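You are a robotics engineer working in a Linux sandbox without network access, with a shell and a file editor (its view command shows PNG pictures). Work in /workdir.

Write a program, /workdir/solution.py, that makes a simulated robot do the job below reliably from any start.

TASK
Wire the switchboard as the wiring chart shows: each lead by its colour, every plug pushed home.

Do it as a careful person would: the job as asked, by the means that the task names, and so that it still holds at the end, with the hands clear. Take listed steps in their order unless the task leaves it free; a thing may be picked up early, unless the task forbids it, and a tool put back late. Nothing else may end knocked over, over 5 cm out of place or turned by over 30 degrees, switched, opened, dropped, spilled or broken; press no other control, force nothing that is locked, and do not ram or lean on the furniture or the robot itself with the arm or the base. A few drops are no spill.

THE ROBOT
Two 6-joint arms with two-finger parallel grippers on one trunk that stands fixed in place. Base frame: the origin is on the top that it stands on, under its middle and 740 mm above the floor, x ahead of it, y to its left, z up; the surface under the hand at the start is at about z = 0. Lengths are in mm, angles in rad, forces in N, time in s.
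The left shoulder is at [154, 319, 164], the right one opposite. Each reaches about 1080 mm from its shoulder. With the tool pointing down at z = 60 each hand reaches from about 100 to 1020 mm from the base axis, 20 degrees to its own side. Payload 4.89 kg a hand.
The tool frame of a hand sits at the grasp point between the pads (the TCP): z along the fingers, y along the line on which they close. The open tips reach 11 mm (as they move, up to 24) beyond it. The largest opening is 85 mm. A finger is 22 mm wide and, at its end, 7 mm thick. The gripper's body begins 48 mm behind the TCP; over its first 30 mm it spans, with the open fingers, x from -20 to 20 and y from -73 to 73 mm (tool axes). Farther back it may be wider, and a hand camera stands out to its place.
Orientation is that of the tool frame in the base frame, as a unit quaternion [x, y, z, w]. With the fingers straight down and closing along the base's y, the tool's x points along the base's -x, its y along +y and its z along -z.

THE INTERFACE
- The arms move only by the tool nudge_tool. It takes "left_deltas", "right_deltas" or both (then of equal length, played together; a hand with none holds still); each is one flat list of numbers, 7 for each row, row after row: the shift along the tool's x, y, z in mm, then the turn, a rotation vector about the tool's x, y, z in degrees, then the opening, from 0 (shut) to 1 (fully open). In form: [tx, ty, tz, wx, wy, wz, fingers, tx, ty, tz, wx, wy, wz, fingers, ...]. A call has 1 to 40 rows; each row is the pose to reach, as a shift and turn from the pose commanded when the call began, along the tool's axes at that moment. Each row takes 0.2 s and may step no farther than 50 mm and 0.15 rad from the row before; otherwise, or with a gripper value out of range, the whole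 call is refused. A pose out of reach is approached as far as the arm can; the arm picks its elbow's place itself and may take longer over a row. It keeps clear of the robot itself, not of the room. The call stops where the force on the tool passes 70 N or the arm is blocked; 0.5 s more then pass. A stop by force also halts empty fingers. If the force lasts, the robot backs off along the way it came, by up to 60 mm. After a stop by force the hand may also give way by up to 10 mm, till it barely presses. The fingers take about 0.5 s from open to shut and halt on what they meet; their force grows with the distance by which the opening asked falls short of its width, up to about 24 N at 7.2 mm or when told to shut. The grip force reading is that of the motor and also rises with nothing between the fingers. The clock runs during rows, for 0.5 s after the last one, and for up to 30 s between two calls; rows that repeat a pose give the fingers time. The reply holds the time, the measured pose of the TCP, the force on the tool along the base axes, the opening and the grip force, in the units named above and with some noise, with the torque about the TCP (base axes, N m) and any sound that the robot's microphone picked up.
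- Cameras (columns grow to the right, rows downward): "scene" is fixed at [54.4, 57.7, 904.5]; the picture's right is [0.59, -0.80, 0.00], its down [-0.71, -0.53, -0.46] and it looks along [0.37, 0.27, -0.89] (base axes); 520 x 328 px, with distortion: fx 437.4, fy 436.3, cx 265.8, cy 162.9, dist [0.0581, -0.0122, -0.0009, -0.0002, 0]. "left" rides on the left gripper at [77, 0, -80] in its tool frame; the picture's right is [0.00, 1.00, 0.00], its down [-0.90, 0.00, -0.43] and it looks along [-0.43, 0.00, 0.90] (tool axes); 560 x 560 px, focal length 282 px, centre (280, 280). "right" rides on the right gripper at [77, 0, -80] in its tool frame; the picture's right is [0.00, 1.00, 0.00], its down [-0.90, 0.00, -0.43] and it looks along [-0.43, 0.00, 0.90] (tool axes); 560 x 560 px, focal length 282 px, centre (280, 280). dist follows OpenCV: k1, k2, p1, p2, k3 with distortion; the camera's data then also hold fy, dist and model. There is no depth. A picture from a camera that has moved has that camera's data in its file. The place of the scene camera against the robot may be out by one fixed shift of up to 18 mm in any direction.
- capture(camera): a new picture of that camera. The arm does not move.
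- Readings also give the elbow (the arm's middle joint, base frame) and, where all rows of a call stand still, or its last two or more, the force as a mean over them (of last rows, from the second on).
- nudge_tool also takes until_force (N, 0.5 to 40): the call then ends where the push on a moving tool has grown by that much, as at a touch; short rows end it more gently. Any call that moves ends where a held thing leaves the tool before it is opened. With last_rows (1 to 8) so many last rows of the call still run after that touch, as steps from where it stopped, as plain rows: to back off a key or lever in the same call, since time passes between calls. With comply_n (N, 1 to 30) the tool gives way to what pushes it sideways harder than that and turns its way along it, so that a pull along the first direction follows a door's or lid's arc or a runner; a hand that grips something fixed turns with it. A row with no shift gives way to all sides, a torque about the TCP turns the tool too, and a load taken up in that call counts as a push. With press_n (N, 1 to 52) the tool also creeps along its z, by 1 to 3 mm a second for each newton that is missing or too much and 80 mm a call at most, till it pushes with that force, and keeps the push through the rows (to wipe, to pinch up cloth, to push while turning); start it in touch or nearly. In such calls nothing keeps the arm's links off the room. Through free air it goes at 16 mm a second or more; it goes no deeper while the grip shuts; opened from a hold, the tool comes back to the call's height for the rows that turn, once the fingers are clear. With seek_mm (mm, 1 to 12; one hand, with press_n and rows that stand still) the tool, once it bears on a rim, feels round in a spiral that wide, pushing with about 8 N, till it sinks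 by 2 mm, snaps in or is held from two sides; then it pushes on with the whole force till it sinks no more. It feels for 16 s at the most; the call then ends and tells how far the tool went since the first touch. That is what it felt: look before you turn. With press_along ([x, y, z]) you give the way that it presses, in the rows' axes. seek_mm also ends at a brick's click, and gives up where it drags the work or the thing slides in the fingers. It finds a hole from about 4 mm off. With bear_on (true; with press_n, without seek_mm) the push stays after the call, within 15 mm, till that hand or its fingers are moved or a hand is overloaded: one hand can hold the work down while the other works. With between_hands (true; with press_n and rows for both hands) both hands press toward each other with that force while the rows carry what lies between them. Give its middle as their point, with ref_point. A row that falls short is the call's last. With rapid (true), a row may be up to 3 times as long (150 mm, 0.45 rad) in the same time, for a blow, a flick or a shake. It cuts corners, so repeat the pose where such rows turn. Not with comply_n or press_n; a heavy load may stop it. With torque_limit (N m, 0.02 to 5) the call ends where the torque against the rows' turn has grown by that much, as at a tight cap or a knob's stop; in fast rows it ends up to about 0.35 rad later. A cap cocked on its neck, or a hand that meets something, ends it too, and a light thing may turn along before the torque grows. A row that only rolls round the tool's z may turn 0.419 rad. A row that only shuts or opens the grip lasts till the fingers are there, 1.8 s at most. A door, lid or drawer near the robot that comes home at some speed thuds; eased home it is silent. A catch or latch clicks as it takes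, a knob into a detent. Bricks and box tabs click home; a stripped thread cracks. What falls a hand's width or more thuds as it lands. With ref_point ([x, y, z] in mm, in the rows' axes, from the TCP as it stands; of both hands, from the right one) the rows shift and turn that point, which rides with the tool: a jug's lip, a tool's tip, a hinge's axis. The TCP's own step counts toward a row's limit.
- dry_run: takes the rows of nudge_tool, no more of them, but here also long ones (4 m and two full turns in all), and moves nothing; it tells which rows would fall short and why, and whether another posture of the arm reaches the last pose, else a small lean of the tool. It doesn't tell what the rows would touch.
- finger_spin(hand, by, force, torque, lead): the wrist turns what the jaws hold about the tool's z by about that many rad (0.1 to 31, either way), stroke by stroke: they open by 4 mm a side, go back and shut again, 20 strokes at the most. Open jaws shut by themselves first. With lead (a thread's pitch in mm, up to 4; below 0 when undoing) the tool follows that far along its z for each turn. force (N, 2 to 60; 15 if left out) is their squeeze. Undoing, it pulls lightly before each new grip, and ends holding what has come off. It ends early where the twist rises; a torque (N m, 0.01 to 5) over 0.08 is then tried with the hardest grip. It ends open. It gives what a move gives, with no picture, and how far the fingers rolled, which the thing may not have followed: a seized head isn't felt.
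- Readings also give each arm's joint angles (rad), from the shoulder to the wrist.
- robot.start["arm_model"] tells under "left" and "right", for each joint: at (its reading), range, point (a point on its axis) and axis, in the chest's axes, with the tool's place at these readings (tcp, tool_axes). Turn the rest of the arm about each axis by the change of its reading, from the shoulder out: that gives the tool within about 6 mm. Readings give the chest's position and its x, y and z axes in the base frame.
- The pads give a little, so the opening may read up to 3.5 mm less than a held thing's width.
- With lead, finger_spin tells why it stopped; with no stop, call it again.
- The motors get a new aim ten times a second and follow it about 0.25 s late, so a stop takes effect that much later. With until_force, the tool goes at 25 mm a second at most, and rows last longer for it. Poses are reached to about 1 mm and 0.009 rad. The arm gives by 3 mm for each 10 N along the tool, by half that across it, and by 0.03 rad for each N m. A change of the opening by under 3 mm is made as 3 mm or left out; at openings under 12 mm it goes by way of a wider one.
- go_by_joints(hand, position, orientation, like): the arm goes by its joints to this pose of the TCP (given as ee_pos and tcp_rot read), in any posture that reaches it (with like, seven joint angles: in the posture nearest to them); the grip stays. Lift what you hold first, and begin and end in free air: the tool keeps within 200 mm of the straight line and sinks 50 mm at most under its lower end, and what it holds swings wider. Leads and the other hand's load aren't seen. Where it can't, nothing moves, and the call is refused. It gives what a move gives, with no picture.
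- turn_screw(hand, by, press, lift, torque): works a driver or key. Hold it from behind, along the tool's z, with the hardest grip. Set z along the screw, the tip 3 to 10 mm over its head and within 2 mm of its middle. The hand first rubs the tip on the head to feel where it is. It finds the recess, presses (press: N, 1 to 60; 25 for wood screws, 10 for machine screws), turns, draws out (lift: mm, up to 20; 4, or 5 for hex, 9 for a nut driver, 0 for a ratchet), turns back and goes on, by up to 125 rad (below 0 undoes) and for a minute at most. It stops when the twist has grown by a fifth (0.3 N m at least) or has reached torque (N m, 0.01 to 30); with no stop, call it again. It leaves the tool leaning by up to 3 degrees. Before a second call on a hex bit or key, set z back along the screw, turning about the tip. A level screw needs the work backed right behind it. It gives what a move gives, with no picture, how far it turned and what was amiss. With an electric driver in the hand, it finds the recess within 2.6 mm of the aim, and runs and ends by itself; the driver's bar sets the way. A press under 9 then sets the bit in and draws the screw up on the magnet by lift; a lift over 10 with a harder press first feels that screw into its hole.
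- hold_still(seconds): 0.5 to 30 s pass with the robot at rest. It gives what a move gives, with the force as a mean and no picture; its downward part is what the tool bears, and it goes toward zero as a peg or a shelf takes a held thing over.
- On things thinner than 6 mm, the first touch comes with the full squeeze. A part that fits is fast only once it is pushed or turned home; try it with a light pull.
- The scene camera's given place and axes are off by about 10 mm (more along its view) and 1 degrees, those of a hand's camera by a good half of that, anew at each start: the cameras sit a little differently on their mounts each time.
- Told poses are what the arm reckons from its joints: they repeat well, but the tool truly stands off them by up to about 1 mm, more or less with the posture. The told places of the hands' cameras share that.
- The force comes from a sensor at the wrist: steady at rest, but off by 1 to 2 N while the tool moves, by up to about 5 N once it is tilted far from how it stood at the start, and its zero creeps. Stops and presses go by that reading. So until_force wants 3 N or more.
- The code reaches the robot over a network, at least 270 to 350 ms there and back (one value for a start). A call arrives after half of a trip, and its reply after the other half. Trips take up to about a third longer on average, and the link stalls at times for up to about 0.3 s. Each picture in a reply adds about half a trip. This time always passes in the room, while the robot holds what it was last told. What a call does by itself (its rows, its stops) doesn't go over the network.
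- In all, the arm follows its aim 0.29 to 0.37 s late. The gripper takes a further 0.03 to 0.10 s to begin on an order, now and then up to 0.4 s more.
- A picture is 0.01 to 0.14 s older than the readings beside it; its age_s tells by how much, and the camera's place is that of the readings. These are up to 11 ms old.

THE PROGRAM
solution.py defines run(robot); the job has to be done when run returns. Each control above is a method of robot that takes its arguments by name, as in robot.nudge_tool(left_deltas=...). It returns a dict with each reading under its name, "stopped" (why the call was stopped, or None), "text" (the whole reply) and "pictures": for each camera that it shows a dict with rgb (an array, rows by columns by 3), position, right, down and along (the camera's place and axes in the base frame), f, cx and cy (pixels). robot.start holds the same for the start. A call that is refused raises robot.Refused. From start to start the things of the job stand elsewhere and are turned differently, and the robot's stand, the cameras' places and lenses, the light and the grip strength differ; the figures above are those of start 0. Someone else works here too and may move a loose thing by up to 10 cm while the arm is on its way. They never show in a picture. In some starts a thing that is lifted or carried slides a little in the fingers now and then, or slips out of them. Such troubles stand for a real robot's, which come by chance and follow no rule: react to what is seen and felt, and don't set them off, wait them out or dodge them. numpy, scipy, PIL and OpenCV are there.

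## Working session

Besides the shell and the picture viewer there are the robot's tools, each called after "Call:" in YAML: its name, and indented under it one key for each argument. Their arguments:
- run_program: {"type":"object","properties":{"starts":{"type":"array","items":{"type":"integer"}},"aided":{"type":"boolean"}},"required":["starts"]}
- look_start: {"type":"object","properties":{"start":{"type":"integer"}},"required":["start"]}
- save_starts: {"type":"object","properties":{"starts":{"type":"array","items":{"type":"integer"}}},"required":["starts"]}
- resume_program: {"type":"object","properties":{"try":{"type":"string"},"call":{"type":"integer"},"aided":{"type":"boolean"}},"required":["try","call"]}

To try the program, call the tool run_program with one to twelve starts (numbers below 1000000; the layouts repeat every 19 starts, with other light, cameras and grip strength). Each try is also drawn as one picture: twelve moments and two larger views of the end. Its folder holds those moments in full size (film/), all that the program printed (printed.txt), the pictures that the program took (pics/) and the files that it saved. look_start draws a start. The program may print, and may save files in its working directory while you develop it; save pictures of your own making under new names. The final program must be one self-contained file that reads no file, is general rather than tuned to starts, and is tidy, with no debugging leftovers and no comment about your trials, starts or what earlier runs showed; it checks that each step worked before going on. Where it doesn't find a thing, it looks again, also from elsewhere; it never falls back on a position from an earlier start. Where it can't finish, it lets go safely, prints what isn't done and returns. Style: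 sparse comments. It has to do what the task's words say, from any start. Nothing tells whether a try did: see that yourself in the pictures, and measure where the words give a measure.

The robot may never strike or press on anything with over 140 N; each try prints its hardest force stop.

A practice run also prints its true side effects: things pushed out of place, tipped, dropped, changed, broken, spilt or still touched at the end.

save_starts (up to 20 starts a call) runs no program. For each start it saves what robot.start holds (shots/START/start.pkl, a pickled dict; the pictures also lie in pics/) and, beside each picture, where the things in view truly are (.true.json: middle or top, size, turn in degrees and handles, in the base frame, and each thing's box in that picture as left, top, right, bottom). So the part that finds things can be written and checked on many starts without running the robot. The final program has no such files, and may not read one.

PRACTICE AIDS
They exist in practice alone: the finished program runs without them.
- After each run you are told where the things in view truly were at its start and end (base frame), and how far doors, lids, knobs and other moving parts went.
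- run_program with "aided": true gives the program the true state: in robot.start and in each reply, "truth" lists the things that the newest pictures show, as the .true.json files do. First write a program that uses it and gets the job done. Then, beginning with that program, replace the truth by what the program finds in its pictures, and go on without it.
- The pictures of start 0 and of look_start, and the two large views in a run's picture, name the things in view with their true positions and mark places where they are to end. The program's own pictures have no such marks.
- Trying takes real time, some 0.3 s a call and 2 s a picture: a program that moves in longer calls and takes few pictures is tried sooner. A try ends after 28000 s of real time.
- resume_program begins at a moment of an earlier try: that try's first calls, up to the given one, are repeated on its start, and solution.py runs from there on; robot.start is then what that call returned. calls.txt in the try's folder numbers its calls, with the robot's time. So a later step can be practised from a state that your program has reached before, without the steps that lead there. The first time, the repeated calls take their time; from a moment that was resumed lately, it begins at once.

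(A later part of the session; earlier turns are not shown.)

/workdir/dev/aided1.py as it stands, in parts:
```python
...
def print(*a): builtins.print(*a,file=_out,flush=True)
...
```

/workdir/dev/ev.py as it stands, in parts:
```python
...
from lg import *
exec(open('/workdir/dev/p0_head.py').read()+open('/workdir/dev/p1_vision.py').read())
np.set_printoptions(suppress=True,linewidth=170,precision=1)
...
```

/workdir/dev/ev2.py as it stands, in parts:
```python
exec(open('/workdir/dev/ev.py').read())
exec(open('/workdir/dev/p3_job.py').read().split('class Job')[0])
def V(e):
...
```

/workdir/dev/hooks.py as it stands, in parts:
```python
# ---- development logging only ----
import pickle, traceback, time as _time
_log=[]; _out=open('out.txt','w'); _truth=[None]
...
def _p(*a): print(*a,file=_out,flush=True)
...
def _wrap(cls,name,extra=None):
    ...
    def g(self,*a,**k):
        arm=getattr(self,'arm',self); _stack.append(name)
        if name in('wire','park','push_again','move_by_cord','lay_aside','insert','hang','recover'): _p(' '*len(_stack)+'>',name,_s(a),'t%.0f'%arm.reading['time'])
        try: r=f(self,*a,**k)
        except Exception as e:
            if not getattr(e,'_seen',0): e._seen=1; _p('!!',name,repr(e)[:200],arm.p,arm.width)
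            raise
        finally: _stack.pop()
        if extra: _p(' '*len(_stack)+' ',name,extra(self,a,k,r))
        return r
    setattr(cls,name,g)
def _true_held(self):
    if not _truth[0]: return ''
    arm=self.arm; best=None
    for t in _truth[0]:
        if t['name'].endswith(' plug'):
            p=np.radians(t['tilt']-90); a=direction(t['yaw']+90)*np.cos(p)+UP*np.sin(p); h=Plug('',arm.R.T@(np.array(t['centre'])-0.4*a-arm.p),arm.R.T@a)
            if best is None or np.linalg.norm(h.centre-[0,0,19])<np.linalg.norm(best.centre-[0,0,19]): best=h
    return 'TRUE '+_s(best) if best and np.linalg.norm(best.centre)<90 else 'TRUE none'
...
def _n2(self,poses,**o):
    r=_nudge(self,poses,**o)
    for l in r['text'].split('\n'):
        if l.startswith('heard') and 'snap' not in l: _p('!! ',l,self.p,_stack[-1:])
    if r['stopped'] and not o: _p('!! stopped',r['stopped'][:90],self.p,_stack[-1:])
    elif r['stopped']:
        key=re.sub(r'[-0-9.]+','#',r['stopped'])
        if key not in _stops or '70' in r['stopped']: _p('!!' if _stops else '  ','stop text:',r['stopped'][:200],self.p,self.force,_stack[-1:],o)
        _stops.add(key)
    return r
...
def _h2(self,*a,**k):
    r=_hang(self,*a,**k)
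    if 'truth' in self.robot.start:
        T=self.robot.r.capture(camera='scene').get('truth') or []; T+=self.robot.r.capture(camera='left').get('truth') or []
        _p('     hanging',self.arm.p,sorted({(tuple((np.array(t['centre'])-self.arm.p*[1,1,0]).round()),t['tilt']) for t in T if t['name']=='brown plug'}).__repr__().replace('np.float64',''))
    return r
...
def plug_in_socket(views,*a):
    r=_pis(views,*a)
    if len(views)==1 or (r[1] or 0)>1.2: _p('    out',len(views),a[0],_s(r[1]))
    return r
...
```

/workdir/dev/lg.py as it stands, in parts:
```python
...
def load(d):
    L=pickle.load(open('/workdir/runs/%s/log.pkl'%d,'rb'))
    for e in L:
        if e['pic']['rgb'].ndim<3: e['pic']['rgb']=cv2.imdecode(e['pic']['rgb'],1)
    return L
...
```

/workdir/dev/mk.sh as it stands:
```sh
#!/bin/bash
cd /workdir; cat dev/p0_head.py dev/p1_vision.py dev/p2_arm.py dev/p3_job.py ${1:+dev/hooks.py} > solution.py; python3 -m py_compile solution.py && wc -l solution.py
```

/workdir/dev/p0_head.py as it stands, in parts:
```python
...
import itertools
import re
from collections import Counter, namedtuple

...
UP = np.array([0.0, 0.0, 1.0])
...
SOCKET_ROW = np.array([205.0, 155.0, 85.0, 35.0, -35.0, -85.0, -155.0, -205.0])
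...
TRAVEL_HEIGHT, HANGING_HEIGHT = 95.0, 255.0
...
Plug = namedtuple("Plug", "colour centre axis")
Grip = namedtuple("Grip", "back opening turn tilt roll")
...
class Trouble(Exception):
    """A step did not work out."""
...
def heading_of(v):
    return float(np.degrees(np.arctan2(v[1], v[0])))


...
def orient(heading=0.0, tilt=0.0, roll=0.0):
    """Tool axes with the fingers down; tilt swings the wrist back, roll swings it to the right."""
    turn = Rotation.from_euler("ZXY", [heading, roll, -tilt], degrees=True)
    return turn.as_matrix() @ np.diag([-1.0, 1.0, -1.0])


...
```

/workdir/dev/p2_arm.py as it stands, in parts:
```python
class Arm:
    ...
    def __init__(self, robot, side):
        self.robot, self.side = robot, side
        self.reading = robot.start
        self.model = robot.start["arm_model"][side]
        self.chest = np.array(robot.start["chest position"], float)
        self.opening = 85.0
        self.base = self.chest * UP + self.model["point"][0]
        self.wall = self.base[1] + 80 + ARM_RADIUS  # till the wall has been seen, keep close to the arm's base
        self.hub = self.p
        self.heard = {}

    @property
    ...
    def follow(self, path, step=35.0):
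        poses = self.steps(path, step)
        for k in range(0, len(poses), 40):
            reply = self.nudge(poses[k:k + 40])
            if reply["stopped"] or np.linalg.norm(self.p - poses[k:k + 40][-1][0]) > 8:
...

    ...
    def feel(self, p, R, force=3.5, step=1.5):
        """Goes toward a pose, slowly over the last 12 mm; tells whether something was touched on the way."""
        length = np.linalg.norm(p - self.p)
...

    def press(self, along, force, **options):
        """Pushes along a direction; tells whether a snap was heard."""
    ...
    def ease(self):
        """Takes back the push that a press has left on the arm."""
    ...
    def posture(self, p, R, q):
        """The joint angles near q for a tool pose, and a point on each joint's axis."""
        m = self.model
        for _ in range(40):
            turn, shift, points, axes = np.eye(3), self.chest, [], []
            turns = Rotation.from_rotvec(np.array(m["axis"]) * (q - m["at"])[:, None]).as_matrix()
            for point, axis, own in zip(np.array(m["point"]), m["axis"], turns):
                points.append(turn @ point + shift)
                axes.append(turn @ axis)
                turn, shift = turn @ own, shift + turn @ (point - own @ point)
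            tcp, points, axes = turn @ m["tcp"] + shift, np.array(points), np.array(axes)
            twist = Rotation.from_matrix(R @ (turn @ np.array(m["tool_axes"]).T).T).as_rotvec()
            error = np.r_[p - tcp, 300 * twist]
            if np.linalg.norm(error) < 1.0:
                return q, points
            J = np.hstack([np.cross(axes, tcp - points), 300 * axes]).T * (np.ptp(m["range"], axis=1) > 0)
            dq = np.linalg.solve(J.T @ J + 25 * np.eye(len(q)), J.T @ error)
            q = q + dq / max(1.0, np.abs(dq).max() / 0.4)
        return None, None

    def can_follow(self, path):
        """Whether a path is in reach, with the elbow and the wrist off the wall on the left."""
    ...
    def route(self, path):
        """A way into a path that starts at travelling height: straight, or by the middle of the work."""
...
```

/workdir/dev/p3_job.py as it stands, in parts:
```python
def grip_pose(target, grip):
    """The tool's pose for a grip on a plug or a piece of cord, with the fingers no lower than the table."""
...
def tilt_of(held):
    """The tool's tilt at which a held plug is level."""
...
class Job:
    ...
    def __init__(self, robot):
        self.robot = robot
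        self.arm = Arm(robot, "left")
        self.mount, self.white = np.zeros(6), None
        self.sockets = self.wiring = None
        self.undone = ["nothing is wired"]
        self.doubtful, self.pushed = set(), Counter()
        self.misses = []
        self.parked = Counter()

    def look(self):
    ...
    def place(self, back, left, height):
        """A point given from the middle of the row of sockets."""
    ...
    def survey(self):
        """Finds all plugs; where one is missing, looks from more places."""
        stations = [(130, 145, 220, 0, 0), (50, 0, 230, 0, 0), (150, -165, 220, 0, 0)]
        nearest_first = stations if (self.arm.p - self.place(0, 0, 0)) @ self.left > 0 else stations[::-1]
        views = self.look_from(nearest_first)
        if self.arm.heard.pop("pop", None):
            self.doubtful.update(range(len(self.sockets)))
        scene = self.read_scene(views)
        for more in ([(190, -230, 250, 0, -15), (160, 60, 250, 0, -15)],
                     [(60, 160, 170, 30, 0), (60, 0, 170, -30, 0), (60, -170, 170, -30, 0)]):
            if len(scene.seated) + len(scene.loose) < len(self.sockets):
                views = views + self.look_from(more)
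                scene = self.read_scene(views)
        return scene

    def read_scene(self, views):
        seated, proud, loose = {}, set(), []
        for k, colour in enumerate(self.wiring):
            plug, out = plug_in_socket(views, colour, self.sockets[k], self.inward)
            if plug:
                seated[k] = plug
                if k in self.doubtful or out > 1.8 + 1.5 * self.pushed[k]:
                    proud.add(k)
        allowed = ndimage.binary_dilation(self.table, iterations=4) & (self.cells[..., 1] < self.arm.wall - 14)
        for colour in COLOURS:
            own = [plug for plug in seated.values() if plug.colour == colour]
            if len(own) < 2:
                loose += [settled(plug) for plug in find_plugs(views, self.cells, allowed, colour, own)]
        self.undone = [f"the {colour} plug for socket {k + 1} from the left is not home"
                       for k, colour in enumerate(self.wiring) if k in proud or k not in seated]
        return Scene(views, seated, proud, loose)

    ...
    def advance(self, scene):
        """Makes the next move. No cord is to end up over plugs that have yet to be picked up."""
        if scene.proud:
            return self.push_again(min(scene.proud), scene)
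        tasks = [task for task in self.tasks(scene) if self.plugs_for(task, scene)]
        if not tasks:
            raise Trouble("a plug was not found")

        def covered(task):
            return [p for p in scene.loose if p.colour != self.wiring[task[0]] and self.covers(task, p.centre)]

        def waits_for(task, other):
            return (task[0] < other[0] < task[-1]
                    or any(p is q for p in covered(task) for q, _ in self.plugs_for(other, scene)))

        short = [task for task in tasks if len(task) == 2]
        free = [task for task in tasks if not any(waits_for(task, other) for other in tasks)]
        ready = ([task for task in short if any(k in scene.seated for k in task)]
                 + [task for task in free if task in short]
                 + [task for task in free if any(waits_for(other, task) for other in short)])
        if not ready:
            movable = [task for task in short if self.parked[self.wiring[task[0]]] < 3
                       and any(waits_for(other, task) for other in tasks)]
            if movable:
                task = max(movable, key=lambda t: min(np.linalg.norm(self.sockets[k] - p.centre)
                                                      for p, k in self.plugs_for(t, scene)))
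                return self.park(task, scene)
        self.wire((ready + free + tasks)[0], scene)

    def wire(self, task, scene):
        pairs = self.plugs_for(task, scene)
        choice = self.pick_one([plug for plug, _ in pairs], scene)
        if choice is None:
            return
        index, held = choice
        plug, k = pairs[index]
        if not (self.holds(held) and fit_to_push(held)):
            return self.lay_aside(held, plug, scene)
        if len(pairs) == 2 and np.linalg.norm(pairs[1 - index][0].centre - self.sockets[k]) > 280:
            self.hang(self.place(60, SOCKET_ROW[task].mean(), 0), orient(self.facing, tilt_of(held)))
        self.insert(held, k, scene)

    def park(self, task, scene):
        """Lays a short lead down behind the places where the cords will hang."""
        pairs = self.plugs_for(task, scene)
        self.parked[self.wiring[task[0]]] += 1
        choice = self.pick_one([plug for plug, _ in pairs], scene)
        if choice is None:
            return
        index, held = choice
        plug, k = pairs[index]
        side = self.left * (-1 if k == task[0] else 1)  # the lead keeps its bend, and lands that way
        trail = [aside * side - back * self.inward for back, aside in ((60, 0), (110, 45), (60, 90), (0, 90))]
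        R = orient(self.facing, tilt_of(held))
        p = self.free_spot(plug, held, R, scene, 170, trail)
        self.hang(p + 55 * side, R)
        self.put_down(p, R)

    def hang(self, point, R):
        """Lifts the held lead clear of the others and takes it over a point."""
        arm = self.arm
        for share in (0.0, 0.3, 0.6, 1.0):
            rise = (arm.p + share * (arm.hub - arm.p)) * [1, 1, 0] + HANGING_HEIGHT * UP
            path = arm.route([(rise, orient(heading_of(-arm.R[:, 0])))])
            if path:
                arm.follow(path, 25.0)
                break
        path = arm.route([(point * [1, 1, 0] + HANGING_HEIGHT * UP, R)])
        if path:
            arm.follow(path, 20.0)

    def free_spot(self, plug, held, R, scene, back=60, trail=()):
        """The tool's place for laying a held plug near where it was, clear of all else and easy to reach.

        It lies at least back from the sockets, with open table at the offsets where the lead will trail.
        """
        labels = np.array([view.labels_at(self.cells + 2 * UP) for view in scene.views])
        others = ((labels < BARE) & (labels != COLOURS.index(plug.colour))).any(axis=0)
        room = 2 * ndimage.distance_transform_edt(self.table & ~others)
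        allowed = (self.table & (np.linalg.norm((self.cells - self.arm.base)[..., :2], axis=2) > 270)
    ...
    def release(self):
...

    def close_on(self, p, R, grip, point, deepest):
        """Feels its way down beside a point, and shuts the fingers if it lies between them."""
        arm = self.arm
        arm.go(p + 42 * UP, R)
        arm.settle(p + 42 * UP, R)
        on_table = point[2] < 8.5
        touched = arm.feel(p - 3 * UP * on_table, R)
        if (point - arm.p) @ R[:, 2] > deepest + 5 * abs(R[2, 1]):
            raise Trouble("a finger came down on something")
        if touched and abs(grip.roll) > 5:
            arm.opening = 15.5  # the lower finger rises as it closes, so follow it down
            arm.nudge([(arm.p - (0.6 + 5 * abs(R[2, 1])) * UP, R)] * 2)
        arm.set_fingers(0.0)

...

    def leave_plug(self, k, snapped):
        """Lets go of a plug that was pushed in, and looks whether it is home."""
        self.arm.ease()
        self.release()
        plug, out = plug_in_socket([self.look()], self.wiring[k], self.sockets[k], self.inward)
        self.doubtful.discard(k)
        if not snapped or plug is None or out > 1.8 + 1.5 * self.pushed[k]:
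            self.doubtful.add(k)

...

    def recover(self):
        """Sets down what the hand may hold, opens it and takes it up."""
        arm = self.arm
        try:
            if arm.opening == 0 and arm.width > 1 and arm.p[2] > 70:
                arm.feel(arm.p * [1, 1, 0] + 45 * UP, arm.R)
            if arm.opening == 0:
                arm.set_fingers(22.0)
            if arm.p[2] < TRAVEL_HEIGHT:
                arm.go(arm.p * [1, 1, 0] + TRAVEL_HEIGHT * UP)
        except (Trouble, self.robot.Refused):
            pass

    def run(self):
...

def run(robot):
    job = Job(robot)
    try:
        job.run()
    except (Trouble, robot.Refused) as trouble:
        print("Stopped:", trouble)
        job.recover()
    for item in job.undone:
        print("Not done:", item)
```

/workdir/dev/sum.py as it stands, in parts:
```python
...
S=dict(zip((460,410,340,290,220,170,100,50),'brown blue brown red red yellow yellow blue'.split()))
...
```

View /workdir/v/show.png

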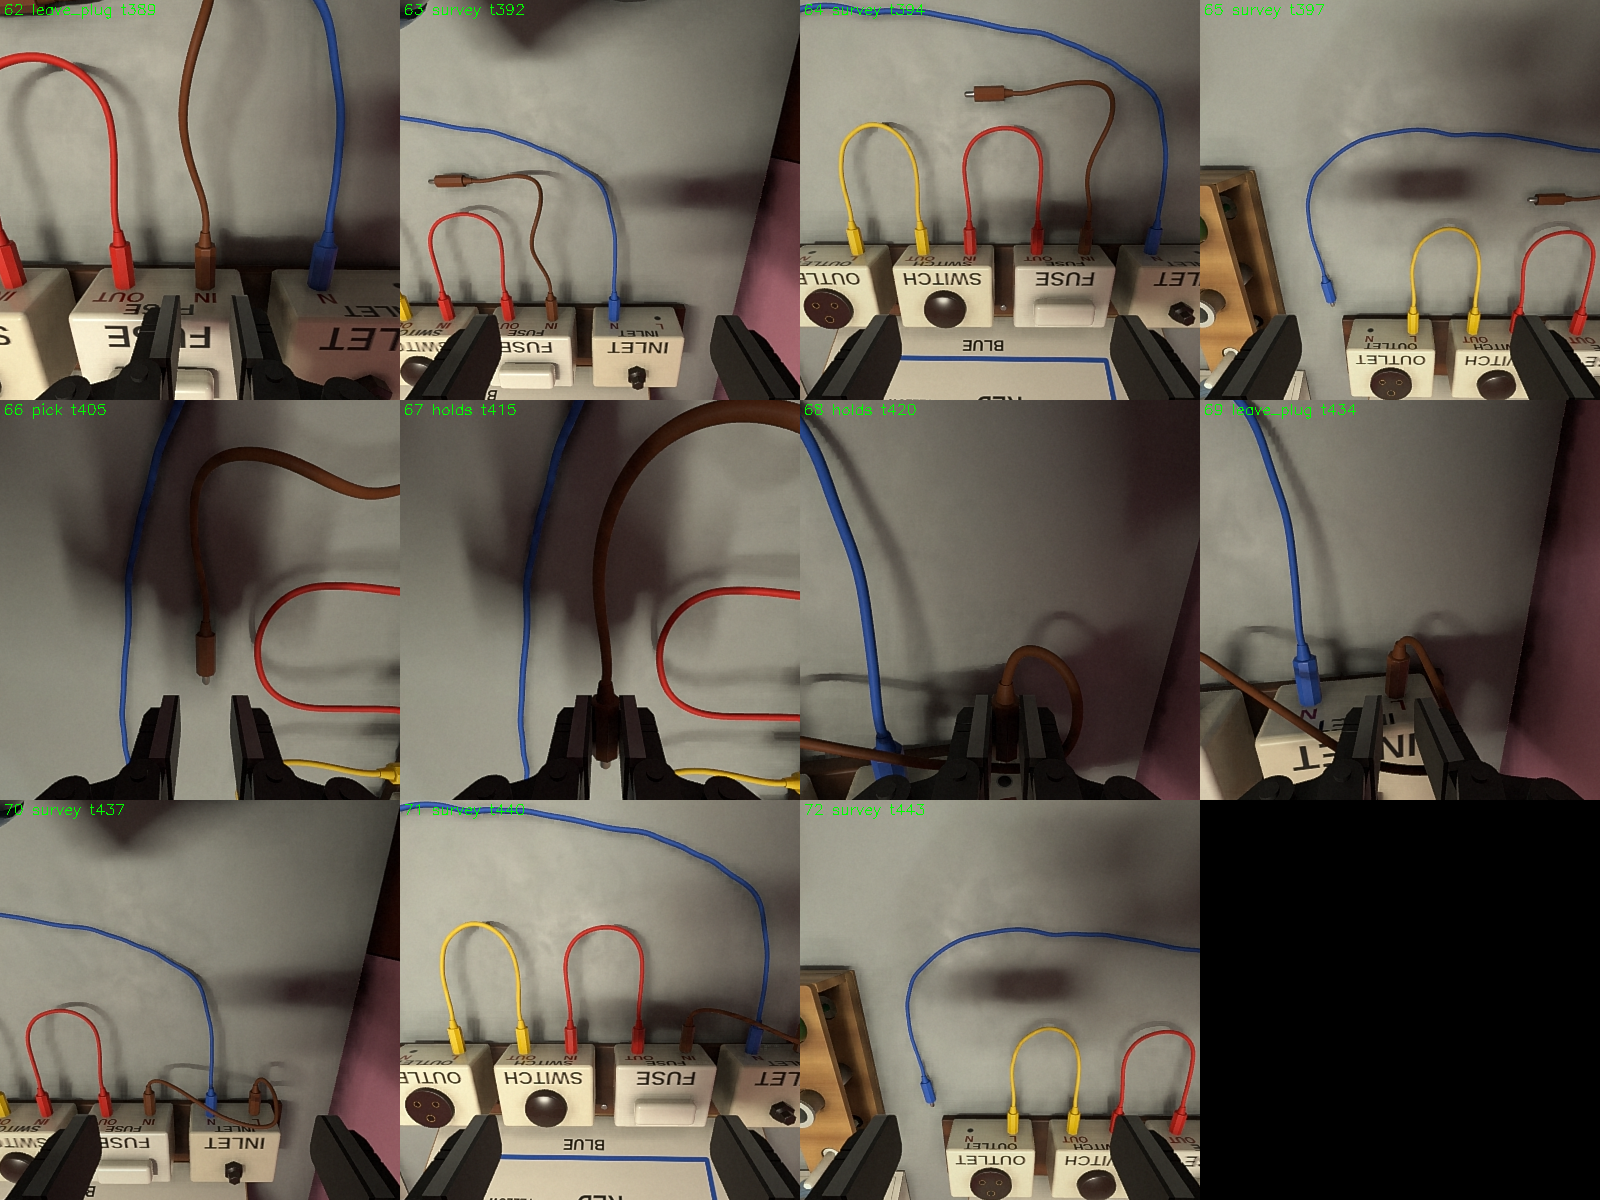

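```bash
cd /workdir
python3 - <<'EOF'
def rep(a,b):
    global s
    assert s.count(a)==1,(s.count(a),a); s=s.replace(a,b)
def between(a,b,new):
    global s
    i=s.index(a); j=s.index(b,i); s=s[:i]+new+s[j:]
p='/workdir/dev/p3_job.py'; s=open(p).read()
rep('''        self.doubtful, self.pushed = set(), Counter()
''','''        self.doubtful = set()  # sockets whose plug was left without snapping home
        self.firm = set()  # sockets whose plug was pushed home after the last lead was moved
        self.pushed = Counter()
''')
rep('''        if self.arm.heard.pop("pop", None):
            self.doubtful.update(range(len(self.sockets)))
''','')
rep('''                if k in self.doubtful or out > 1.8 + 1.5 * self.pushed[k]:
                    proud.add(k)
''','''                if k in self.doubtful or out > 3.5 + 1.5 * self.pushed[k]:
                    proud.add(k)
''')
rep('''        self.undone = [f"the {colour} plug for socket {k + 1} from the left is not home"
                       for k, colour in enumerate(self.wiring) if k in proud or k not in seated]
''','''        self.firm &= set(seated) - proud
        self.undone = [f"the {colour} plug for socket {k + 1} from the left is not "
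                       + ("known to be pushed home" if k in seated else "in")
                       for k, colour in enumerate(self.wiring) if k not in self.firm]
''')
rep('''        if scene.proud:
            return self.push_again(min(scene.proud), scene)
        tasks''','''        self.firm.clear()
        tasks''')
rep('''        if len(pairs) == 2 and np.linalg.norm(pairs[1 - index][0].centre - self.sockets[k]) > 280:
            self.hang(self.place(60, SOCKET_ROW[task].mean(), 0), orient(self.facing, tilt_of(held)))
''','''        if len(pairs) == 2 and (index == 1 or np.linalg.norm(pairs[1][0].centre - self.sockets[k]) > 260):
            self.hang(self.place(60, SOCKET_ROW[task].mean(), 0), tilt_of(held))  # dragged, it would trail askew
''')
rep('self.hang(p + 55 * side, R)','self.hang(p + 55 * side, tilt_of(held))')
between('    def hang(self','    def free_spot(self','''    def hang(self, point, tilt):
        """Lifts the held lead clear of the others and takes it over a point."""
        arm = self.arm
        start, heading = arm.p, heading_of(-arm.R[:, 0])
        for share, lean in itertools.product((0.0, 0.3, 0.6, 1.0), (0, 15, 30)):
            leaning = Rotation.from_rotvec(lean * self.inward, degrees=True).as_matrix()
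            stops = ((start + share * (point - start), orient(heading)), (point, orient(self.facing, tilt)))
            path = [(p * [1, 1, 0] + HANGING_HEIGHT * UP, leaning @ R) for p, R in stops]
            if arm.can_follow(path):
                return arm.follow(path, 20.0)

''')
between('    def leave_plug(self','    def recover(self','''    def leave_plug(self, k, pushed_home):
        """Lets go of a plug that was pushed in, and looks whether it is home."""
        self.arm.ease()
        self.release()
        plug, out = plug_in_socket([self.look()], self.wiring[k], self.sockets[k], self.inward)
        if pushed_home and plug and out < 2.0 + self.pushed[k]:
            self.doubtful.discard(k)
            self.firm.add(k)
        else:
            self.doubtful.add(k)

    def push_again(self, k, plug):
        """Grips a plug that sticks in its socket and pushes it home."""
        arm = self.arm
        self.pushed[k] += 1
        for roll in (0, 5, 10, 15):
            grip = Grip(4 + 3 * (self.pushed[k] % 2 == 0), 20, 0, 0, roll)
            p, R = grip_pose(plug, grip)
            path = arm.route([(p + 55 * UP, R), (p, R), (p + 10 * self.inward, R)])
            if path:
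                arm.opening = grip.opening
                arm.follow(path[:-2])
                self.close_on(p, R, grip, plug.centre, 22.0, 3.0 + 2.0 * self.pushed[k])
                arm.press(self.inward, 25)
                return self.leave_plug(k, arm.width > 10.5)
        raise Trouble("the hand has no clear way to the socket")

''')
rep('def close_on(self, p, R, grip, point, deepest):','def close_on(self, p, R, grip, point, deepest, force=3.5):')
rep('touched = arm.feel(p - 3 * UP * on_table, R)','touched = arm.feel(p - 3 * UP * on_table, R, force)')
rep('''        if touched and abs(grip.roll) > 5:''','''        if touched and on_table and abs(grip.roll) > 5:''')
between('''        for _ in range(40):
            try:
                scene''','def run(robot)','''        for _ in range(45):
            try:
                scene = self.survey()
                all_in = len(scene.seated) == len(self.sockets)
                # Moving one lead may tug at the others, so at the end each plug gets another push.
                due = [k for k in scene.seated if k in scene.proud or all_in and k not in self.firm]
                due = [k for k in due if self.pushed[k] < 5]
                if all_in and not due:
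                    return
                for k in sorted(due, key=lambda k: (self.pushed[k], -k)):
                    self.push_again(k, scene.seated[k])
                if not due:
                    self.advance(scene)
            except (Trouble, self.robot.Refused):
                self.recover()
        self.survey()


''')
open(p,'w').write(s)

p='/workdir/dev/p2_arm.py'; s=open(p).read()
rep('''        self.heard = {}
''','')
rep('''        if re.search(r"heard.*\\bpop", self.reading["text"]):
            self.heard["pop"] = True
''','')
open(p,'w').write(s)
p='/workdir/dev/p0_head.py'; s=open(p).read()
rep('import re\n','')
open(p,'w').write(s)
p='/workdir/dev/hooks.py'; s=open(p).read()
rep('import pickle,','import re, pickle,')
rep("""if key not in _stops or '70' in r['stopped']: _p('!!' if _stops else '  ','stop text:'""","""if 'as much as was asked' not in r['stopped']: _p('!! stop text:'""")
i=s.index("    if 'truth' in self.robot.start:"); j=s.index("    return r\nJob.hang")
s=s[:i]+"    _p('     hanging',self.arm.p,'' if self.arm.p[2]>240 else '!! NO HANG')\n"+s[j:]
rep("""    h=Plug('',arm.R.T@(np.array(t['centre'])-0.4*a-arm.p),arm.R.T@a)""" if False else "h=Plug('',arm.R.T@(np.array(t['centre'])-0.4*a-arm.p),arm.R.T@a)","a=a*(1 if (arm.R.T@a)[0]<0 else -1); h=Plug('',arm.R.T@(np.array(t['centre'])-0.4*a-arm.p),arm.R.T@a)")
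open(p,'w').write(s)
EOF
dev/mk.sh h
cat >> dev/sum.py <<'EOF'
    try:
        L=pickle.load(open(d+'/log.pkl','rb')); P={}
        for e in L[-3:]:
            for t in e['truth'] or []:
                if t['name'].endswith('plug'): P[round(t['centre'][1],-1)]=t
        bad=[(t['name'],t['centre'],t['yaw'],t['tilt']) for y,t in P.items() if not(S.get(y)==t['name'].split()[0] and t['centre'][0]>=417 and abs(t['centre'][2]-36)<=1 and abs(t['yaw']%180-90)<=2)]
        if P and (bad or len(P)!=8): print('    FINAL',len(P),bad)
    except Exception as e: print(e)
EOF
```

```text
1187 solution.py
```

Call:
run_program:
  starts: [102,47,26,2031,3007,4444,5120,6001]
  aided: true

```text
start 102: the program ran to its end; ended at 601 s after 405 calls; force stops 0; side effects: none; picture: runs/016_start102/film.png
truly, at the start (base frame, mm): brown lead middle [240.0, 91.0, 6.0]; brown plug middle [265.0, 167.0, 10.0], turned -43.0 degrees; brown plug middle [318.0, 117.0, 6.0], turned -47.0 degrees; red lead middle [256.0, 380.0, 3.0]; red plug middle [334.0, 396.0, 6.0], turned -104.0 degrees; red plug middle [318.0, 330.0, 6.0], turned -103.0 degrees; yellow lead middle [285.0, 201.0, 3.0]; yellow plug middle [348.0, 251.0, 6.0], turned -77.0 degrees; yellow plug middle [363.0, 184.0, 6.0], turned -77.0 degrees; blue lead middle [233.0, 199.0, 2.0]; blue plug middle [328.0, 442.0, 6.0], turned -82.0 degrees; blue plug middle [395.0, -3.0, 6.0], turned -82.0 degrees; pump barrel middle [360.0, -95.0, 52.0], turned -90.0 degrees; pump plunger middle [430.0, -95.0, 60.0], turned -90.0 degrees; dip tube middle [285.0, -95.0, 57.0], turned -90.0 degrees; wiring chart middle [633.0, 250.0, 132.0], turned -91.0 degrees
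truly, at the end (base frame, mm): brown lead middle [349.0, 401.0, 28.0]; brown plug middle [417.0, 460.0, 36.0], turned -90.0 degrees; brown plug middle [417.0, 340.0, 36.0], turned -91.0 degrees; red lead middle [345.0, 254.0, 29.0]; red plug middle [417.0, 290.0, 36.0], turned -90.0 degrees; red plug middle [417.0, 220.0, 36.0], turned -90.0 degrees; yellow lead middle [345.0, 135.0, 29.0]; yellow plug middle [417.0, 170.0, 36.0], turned -90.0 degrees; yellow plug middle [417.0, 100.0, 36.0], turned -91.0 degrees; blue lead middle [271.0, 216.0, 11.0]; blue plug middle [417.0, 410.0, 36.0], turned -90.0 degrees; blue plug middle [417.0, 50.0, 36.0], turned -90.0 degrees; dip tube middle [285.0, -95.0, 57.0], turned -90.0 degrees; pump barrel middle [360.0, -95.0, 52.0], turned -90.0 degrees; pump plunger middle [430.0, -95.0, 60.0], turned -90.0 degrees; starch bottle middle [310.0, -245.0, 64.0], turned -90.0 degrees

start 47: the program ran to its end; ended at 632 s after 446 calls; force stops 0; side effects: none; picture: runs/016_start47/film.png
truly, at the start (base frame, mm): brown lead middle [318.0, 117.0, 3.0]; brown plug middle [386.0, 159.0, 6.0], turned -84.0 degrees; brown plug middle [393.0, 91.0, 6.0], turned -84.0 degrees; red lead middle [285.0, 429.0, 5.0]; red plug middle [360.0, 416.0, 6.0], turned -127.0 degrees; red plug middle [326.0, 359.0, 6.0], turned -126.0 degrees; yellow lead middle [311.0, 255.0, 3.0]; yellow plug middle [374.0, 304.0, 6.0], turned -77.0 degrees; yellow plug middle [389.0, 238.0, 6.0], turned -77.0 degrees; blue lead middle [250.0, 241.0, 3.0]; blue plug middle [363.0, 469.0, 7.0], turned -84.0 degrees; blue plug middle [393.0, 14.0, 6.0], turned -90.0 degrees; pump plunger middle [430.0, -95.0, 60.0], turned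 -90.0 degrees; pump barrel middle [360.0, -95.0, 52.0], turned -90.0 degrees; wiring chart middle [638.0, 255.0, 132.0], turned -90.0 degrees; leaflet middle [629.0, -265.0, 133.0], turned -90.0 degrees
truly, at the end (base frame, mm): brown lead middle [349.0, 401.0, 27.0]; brown plug middle [417.0, 460.0, 36.0], turned -90.0 degrees; brown plug middle [417.0, 340.0, 36.0], turned -90.0 degrees; red lead middle [346.0, 266.0, 29.0]; red plug middle [417.0, 290.0, 36.0], turned -90.0 degrees; red plug middle [416.0, 221.0, 36.0], turned -93.0 degrees; yellow lead middle [345.0, 135.0, 29.0]; yellow plug middle [417.0, 170.0, 36.0], turned -90.0 degrees; yellow plug middle [417.0, 100.0, 36.0], turned -91.0 degrees; blue lead middle [271.0, 236.0, 11.0]; blue plug middle [417.0, 410.0, 36.0], turned -90.0 degrees; blue plug middle [417.0, 50.0, 36.0], turned -90.0 degrees; dip tube middle [285.0, -95.0, 57.0], turned -90.0 degrees; pump barrel middle [360.0, -95.0, 52.0], turned -90.0 degrees; leaflet middle [629.0, -265.0, 133.0], turned -90.0 degrees; pump plunger middle [430.0, -95.0, 60.0], turned -90.0 degrees

start 26: the program ran to its end; ended at 1062 s after 678 calls; force stops 0; side effects: none; picture: runs/016_start26/film.png
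truly, at the start (base frame, mm): brown lead middle [240.0, 91.0, 6.0]; brown plug middle [265.0, 167.0, 10.0], turned -43.0 degrees; brown plug middle [318.0, 117.0, 6.0], turned -47.0 degrees; red lead middle [256.0, 380.0, 3.0]; red plug middle [334.0, 396.0, 6.0], turned -104.0 degrees; red plug middle [318.0, 330.0, 6.0], turned -103.0 degrees; yellow lead middle [285.0, 201.0, 3.0]; yellow plug middle [348.0, 251.0, 6.0], turned -77.0 degrees; yellow plug middle [363.0, 184.0, 6.0], turned -77.0 degrees; blue lead middle [233.0, 199.0, 2.0]; blue plug middle [328.0, 442.0, 6.0], turned -82.0 degrees; blue plug middle [395.0, -3.0, 6.0], turned -82.0 degrees; pump plunger middle [430.0, -95.0, 60.0], turned -90.0 degrees; wiring chart middle [633.0, 250.0, 132.0], turned -91.0 degrees; pump barrel middle [360.0, -95.0, 52.0], turned -90.0 degrees; leaflet middle [629.0, -265.0, 133.0], turned -90.0 degrees
truly, at the end (base frame, mm): brown lead middle [352.0, 475.0, 34.0]; brown plug middle [376.0, 418.0, 13.0], turned 180.0 degrees; brown plug middle [417.0, 460.0, 36.0], turned -90.0 degrees; red lead middle [345.0, 255.0, 30.0]; red plug middle [417.0, 290.0, 36.0], turned -90.0 degrees; red plug middle [417.0, 220.0, 36.0], turned -90.0 degrees; yellow lead middle [345.0, 135.0, 30.0]; yellow plug middle [417.0, 170.0, 36.0], turned -90.0 degrees; yellow plug middle [417.0, 100.0, 36.0], turned -90.0 degrees; blue lead middle [267.0, 195.0, 7.0]; blue plug middle [417.0, 410.0, 36.0], turned -90.0 degrees; blue plug middle [395.0, -3.0, 7.0], turned -82.0 degrees; leaflet middle [629.0, -265.0, 133.0], turned -90.0 degrees; pump plunger middle [430.0, -95.0, 60.0], turned -90.0 degrees; spray head middle [445.0, -300.0, 25.0], turned -90.0 degrees; starch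 bottle middle [310.0, -245.0, 64.0], turned -90.0 degrees
Not done: the brown plug for socket 1 from the left is not known to be pushed home
Not done: the blue plug for socket 2 from the left is not known to be pushed home
Not done: the brown plug for socket 3 from the left is not in
Not done: the red plug for socket 4 from the left is not known to be pushed home
Not done: the red plug for socket 5 from the left is not known to be pushed home
Not done: the yellow plug for socket 6 from the left is not known to be pushed home
Not done: the yellow plug for socket 7 from the left is not known to be pushed home
Not done: the blue plug for socket 8 from the left is not in

start 2031: the program ran to its end; ended at 603 s after 414 calls; force stops 0; side effects: none; picture: runs/016_start2031/film.png
truly, at the start (base frame, mm): brown lead middle [231.0, 175.0, 5.0]; brown plug middle [308.0, 189.0, 6.0], turned -106.0 degrees; brown plug middle [293.0, 122.0, 6.0], turned -106.0 degrees; red lead middle [272.0, 364.0, 3.0]; red plug middle [325.0, 424.0, 6.0], turned -67.0 degrees; red plug middle [351.0, 361.0, 6.0], turned -67.0 degrees; yellow lead middle [308.0, 252.0, 3.0]; yellow plug middle [372.0, 299.0, 6.0], turned -78.0 degrees; yellow plug middle [385.0, 233.0, 6.0], turned -78.0 degrees; blue lead middle [239.0, 241.0, 2.0]; blue plug middle [367.0, 466.0, 6.0], turned -90.0 degrees; blue plug middle [367.0, 16.0, 6.0], turned -92.0 degrees; pump plunger middle [430.0, -95.0, 60.0], turned -90.0 degrees; pump barrel middle [360.0, -95.0, 52.0], turned -90.0 degrees; dip tube middle [285.0, -95.0, 57.0], turned -90.0 degrees; starch bottle middle [310.0, -245.0, 64.0], turned -90.0 degrees
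truly, at the end (base frame, mm): brown lead middle [349.0, 401.0, 27.0]; brown plug middle [417.0, 340.0, 36.0], turned -90.0 degrees; red lead middle [345.0, 254.0, 28.0]; red plug middle [417.0, 290.0, 36.0], turned -90.0 degrees; red plug middle [417.0, 220.0, 36.0], turned -90.0 degrees; yellow lead middle [345.0, 134.0, 28.0]; yellow plug middle [417.0, 170.0, 36.0], turned -90.0 degrees; yellow plug middle [417.0, 100.0, 36.0], turned -91.0 degrees; blue lead middle [268.0, 235.0, 10.0]; blue plug middle [417.0, 410.0, 36.0], turned -90.0 degrees; blue plug middle [417.0, 50.0, 36.0], turned -90.0 degrees; dip tube middle [285.0, -95.0, 57.0], turned -90.0 degrees; pump barrel middle [360.0, -95.0, 52.0], turned -90.0 degrees; pump plunger middle [430.0, -95.0, 60.0], turned -90.0 degrees; starch bottle middle [310.0, -245.0, 64.0], turned -90.0 degrees; spray head middle [445.0, -300.0, 25.0], turned -90.0 degrees

start 3007: the program ran to its end; ended at 599 s after 401 calls; force stops 0; side effects: none; picture: runs/016_start3007/film.png
truly, at the start (base frame, mm): brown lead middle [268.0, 147.0, 3.0]; brown plug middle [337.0, 186.0, 6.0], turned -86.0 degrees; brown plug middle [342.0, 118.0, 6.0], turned -86.0 degrees; red lead middle [294.0, 384.0, 3.0]; red plug middle [367.0, 414.0, 6.0], turned -93.0 degrees; red plug middle [364.0, 346.0, 6.0], turned -93.0 degrees; yellow lead middle [258.0, 262.0, 3.0]; yellow plug middle [321.0, 310.0, 6.0], turned -78.0 degrees; yellow plug middle [335.0, 244.0, 6.0], turned -78.0 degrees; blue lead middle [222.0, 245.0, 2.0]; blue plug middle [311.0, 488.0, 6.0], turned -80.0 degrees; blue plug middle [386.0, 45.0, 6.0], turned -80.0 degrees; pump plunger middle [430.0, -95.0, 60.0], turned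 -90.0 degrees; pump barrel middle [360.0, -95.0, 52.0], turned -90.0 degrees; dip tube middle [285.0, -95.0, 57.0], turned -90.0 degrees; starch bottle middle [310.0, -245.0, 64.0], turned -90.0 degrees
truly, at the end (base frame, mm): brown lead middle [349.0, 401.0, 28.0]; brown plug middle [417.0, 460.0, 36.0], turned -90.0 degrees; brown plug middle [417.0, 340.0, 36.0], turned -90.0 degrees; red lead middle [345.0, 254.0, 29.0]; red plug middle [417.0, 290.0, 36.0], turned -90.0 degrees; red plug middle [417.0, 220.0, 36.0], turned -90.0 degrees; yellow lead middle [345.0, 134.0, 30.0]; yellow plug middle [417.0, 170.0, 36.0], turned -89.0 degrees; yellow plug middle [417.0, 100.0, 36.0], turned -91.0 degrees; blue lead middle [267.0, 234.0, 11.0]; blue plug middle [417.0, 410.0, 36.0], turned -90.0 degrees; blue plug middle [417.0, 50.0, 36.0], turned -90.0 degrees; dip tube middle [285.0, -95.0, 57.0], turned -90.0 degrees; pump barrel middle [360.0, -95.0, 52.0], turned -90.0 degrees; pump plunger middle [430.0, -95.0, 60.0], turned -90.0 degrees; starch bottle middle [310.0, -245.0, 64.0], turned -90.0 degrees

start 4444: the program ran to its end; ended at 582 s after 412 calls; force stops 0; side effects: none; picture: runs/016_start4444/film.png
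truly, at the start (base frame, mm): brown lead middle [231.0, 175.0, 5.0]; brown plug middle [308.0, 189.0, 6.0], turned -106.0 degrees; brown plug middle [293.0, 122.0, 6.0], turned -106.0 degrees; red lead middle [272.0, 364.0, 3.0]; red plug middle [325.0, 424.0, 6.0], turned -67.0 degrees; red plug middle [351.0, 361.0, 6.0], turned -67.0 degrees; yellow lead middle [308.0, 252.0, 3.0]; yellow plug middle [372.0, 299.0, 6.0], turned -78.0 degrees; yellow plug middle [385.0, 233.0, 6.0], turned -78.0 degrees; blue lead middle [239.0, 241.0, 2.0]; blue plug middle [367.0, 466.0, 6.0], turned -90.0 degrees; blue plug middle [367.0, 16.0, 6.0], turned -92.0 degrees; pump plunger middle [430.0, -95.0, 60.0], turned -90.0 degrees; pump barrel middle [360.0, -95.0, 52.0], turned -90.0 degrees; dip tube middle [285.0, -95.0, 57.0], turned -90.0 degrees; starch bottle middle [310.0, -245.0, 64.0], turned -90.0 degrees
truly, at the end (base frame, mm): brown lead middle [349.0, 401.0, 27.0]; brown plug middle [417.0, 460.0, 36.0], turned -90.0 degrees; brown plug middle [417.0, 340.0, 36.0], turned -90.0 degrees; red lead middle [345.0, 255.0, 30.0]; red plug middle [417.0, 290.0, 36.0], turned -90.0 degrees; red plug middle [417.0, 220.0, 36.0], turned -90.0 degrees; yellow lead middle [345.0, 134.0, 31.0]; yellow plug middle [417.0, 170.0, 36.0], turned -89.0 degrees; yellow plug middle [417.0, 100.0, 36.0], turned -90.0 degrees; blue lead middle [268.0, 236.0, 11.0]; blue plug middle [417.0, 410.0, 36.0], turned -90.0 degrees; blue plug middle [417.0, 50.0, 36.0], turned -90.0 degrees; dip tube middle [285.0, -95.0, 57.0], turned -90.0 degrees; pump barrel middle [360.0, -95.0, 52.0], turned -90.0 degrees; pump plunger middle [430.0, -95.0, 60.0], turned -90.0 degrees;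 starch bottle middle [310.0, -245.0, 64.0], turned -90.0 degrees

start 5120: the program ran to its end; ended at 1347 s after 889 calls; force stops 0; side effects: none; picture: runs/016_start5120/film.png
truly, at the start (base frame, mm): brown lead middle [318.0, 117.0, 3.0]; brown plug middle [386.0, 159.0, 6.0], turned -84.0 degrees; brown plug middle [393.0, 91.0, 6.0], turned -84.0 degrees; red lead middle [285.0, 429.0, 5.0]; red plug middle [360.0, 415.0, 6.0], turned -127.0 degrees; red plug middle [326.0, 359.0, 6.0], turned -126.0 degrees; yellow lead middle [311.0, 254.0, 3.0]; yellow plug middle [374.0, 304.0, 6.0], turned -77.0 degrees; yellow plug middle [389.0, 238.0, 6.0], turned -77.0 degrees; blue lead middle [250.0, 241.0, 3.0]; blue plug middle [363.0, 469.0, 7.0], turned -84.0 degrees; blue plug middle [393.0, 14.0, 6.0], turned -90.0 degrees; pump plunger middle [430.0, -95.0, 60.0], turned -90.0 degrees; pump barrel middle [360.0, -95.0, 52.0], turned -90.0 degrees; dip tube middle [285.0, -95.0, 57.0], turned -90.0 degrees; wiring chart middle [638.0, 255.0, 132.0], turned -90.0 degrees
truly, at the end (base frame, mm): brown lead middle [177.0, 156.0, 3.0]; brown plug middle [258.0, 200.0, 6.0], turned -89.0 degrees; brown plug middle [226.0, 73.0, 7.0], turned -127.0 degrees; red lead middle [352.0, 255.0, 27.0]; red plug middle [349.0, 203.0, 7.0], turned 170.0 degrees; red plug middle [417.0, 220.0, 36.0], turned -90.0 degrees; yellow lead middle [345.0, 135.0, 30.0]; yellow plug middle [417.0, 170.0, 36.0], turned -90.0 degrees; yellow plug middle [417.0, 100.0, 36.0], turned -90.0 degrees; blue lead middle [277.0, 203.0, 3.0]; blue plug middle [364.0, 220.0, 7.0], turned -171.0 degrees; blue plug middle [394.0, 14.0, 7.0], turned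 -89.0 degrees; leaflet middle [629.0, -265.0, 133.0], turned -90.0 degrees; starch bottle middle [310.0, -245.0, 64.0], turned -90.0 degrees; pump plunger middle [430.0, -95.0, 60.0], turned -90.0 degrees; spray head middle [445.0, -300.0, 25.0], turned -90.0 degrees
Not done: the brown plug for socket 1 from the left is not in
Not done: the blue plug for socket 2 from the left is not in
Not done: the brown plug for socket 3 from the left is not in
Not done: the red plug for socket 4 from the left is not in
Not done: the red plug for socket 5 from the left is not known to be pushed home
Not done: the yellow plug for socket 6 from the left is not known to be pushed home
Not done: the yellow plug for socket 7 from the left is not known to be pushed home
Not done: the blue plug for socket 8 from the left is not in

start 6001: the program ran to its end; ended at 584 s after 403 calls; force stops 0; side effects: none; picture: runs/016_start6001/film.png
truly, at the start (base frame, mm): brown lead middle [232.0, 152.0, 3.0]; brown plug middle [301.0, 193.0, 6.0], turned -83.0 degrees; brown plug middle [308.0, 126.0, 6.0], turned -85.0 degrees; red lead middle [263.0, 385.0, 3.0]; red plug middle [342.0, 386.0, 6.0], turned -115.0 degrees; red plug middle [314.0, 324.0, 6.0], turned -115.0 degrees; yellow lead middle [297.0, 209.0, 3.0]; yellow plug middle [354.0, 265.0, 6.0], turned -71.0 degrees; yellow plug middle [377.0, 201.0, 6.0], turned -71.0 degrees; blue lead middle [205.0, 235.0, 2.0]; blue plug middle [360.0, 442.0, 6.0], turned -97.0 degrees; blue plug middle [303.0, -4.0, 6.0], turned -97.0 degrees; pump plunger middle [430.0, -95.0, 60.0], turned -90.0 degrees; pump barrel middle [360.0, -95.0, 52.0], turned -90.0 degrees; dip tube middle [285.0, -95.0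, 57.0], turned -90.0 degrees; wiring chart middle [638.0, 255.0, 132.0], turned -90.0 degrees
truly, at the end (base frame, mm): brown lead middle [349.0, 401.0, 27.0]; brown plug middle [417.0, 460.0, 36.0], turned -90.0 degrees; brown plug middle [417.0, 340.0, 36.0], turned -91.0 degrees; red lead middle [345.0, 256.0, 28.0]; red plug middle [417.0, 290.0, 36.0], turned -90.0 degrees; red plug middle [417.0, 220.0, 36.0], turned -91.0 degrees; yellow lead middle [345.0, 135.0, 29.0]; yellow plug middle [417.0, 170.0, 36.0], turned -90.0 degrees; yellow plug middle [417.0, 100.0, 36.0], turned -90.0 degrees; blue lead middle [266.0, 233.0, 11.0]; blue plug middle [417.0, 410.0, 36.0], turned -90.0 degrees; blue plug middle [417.0, 50.0, 36.0], turned -90.0 degrees; dip tube middle [285.0, -95.0, 57.0], turned -90.0 degrees; pump barrel middle [360.0, -95.0, 52.0], turned -90.0 degrees; pump plunger middle [430.0, -95.0, 60.0], turned -90.0 degrees; starch bottle middle [310.0, -245.0, 64.0], turned -90.0 degrees
```

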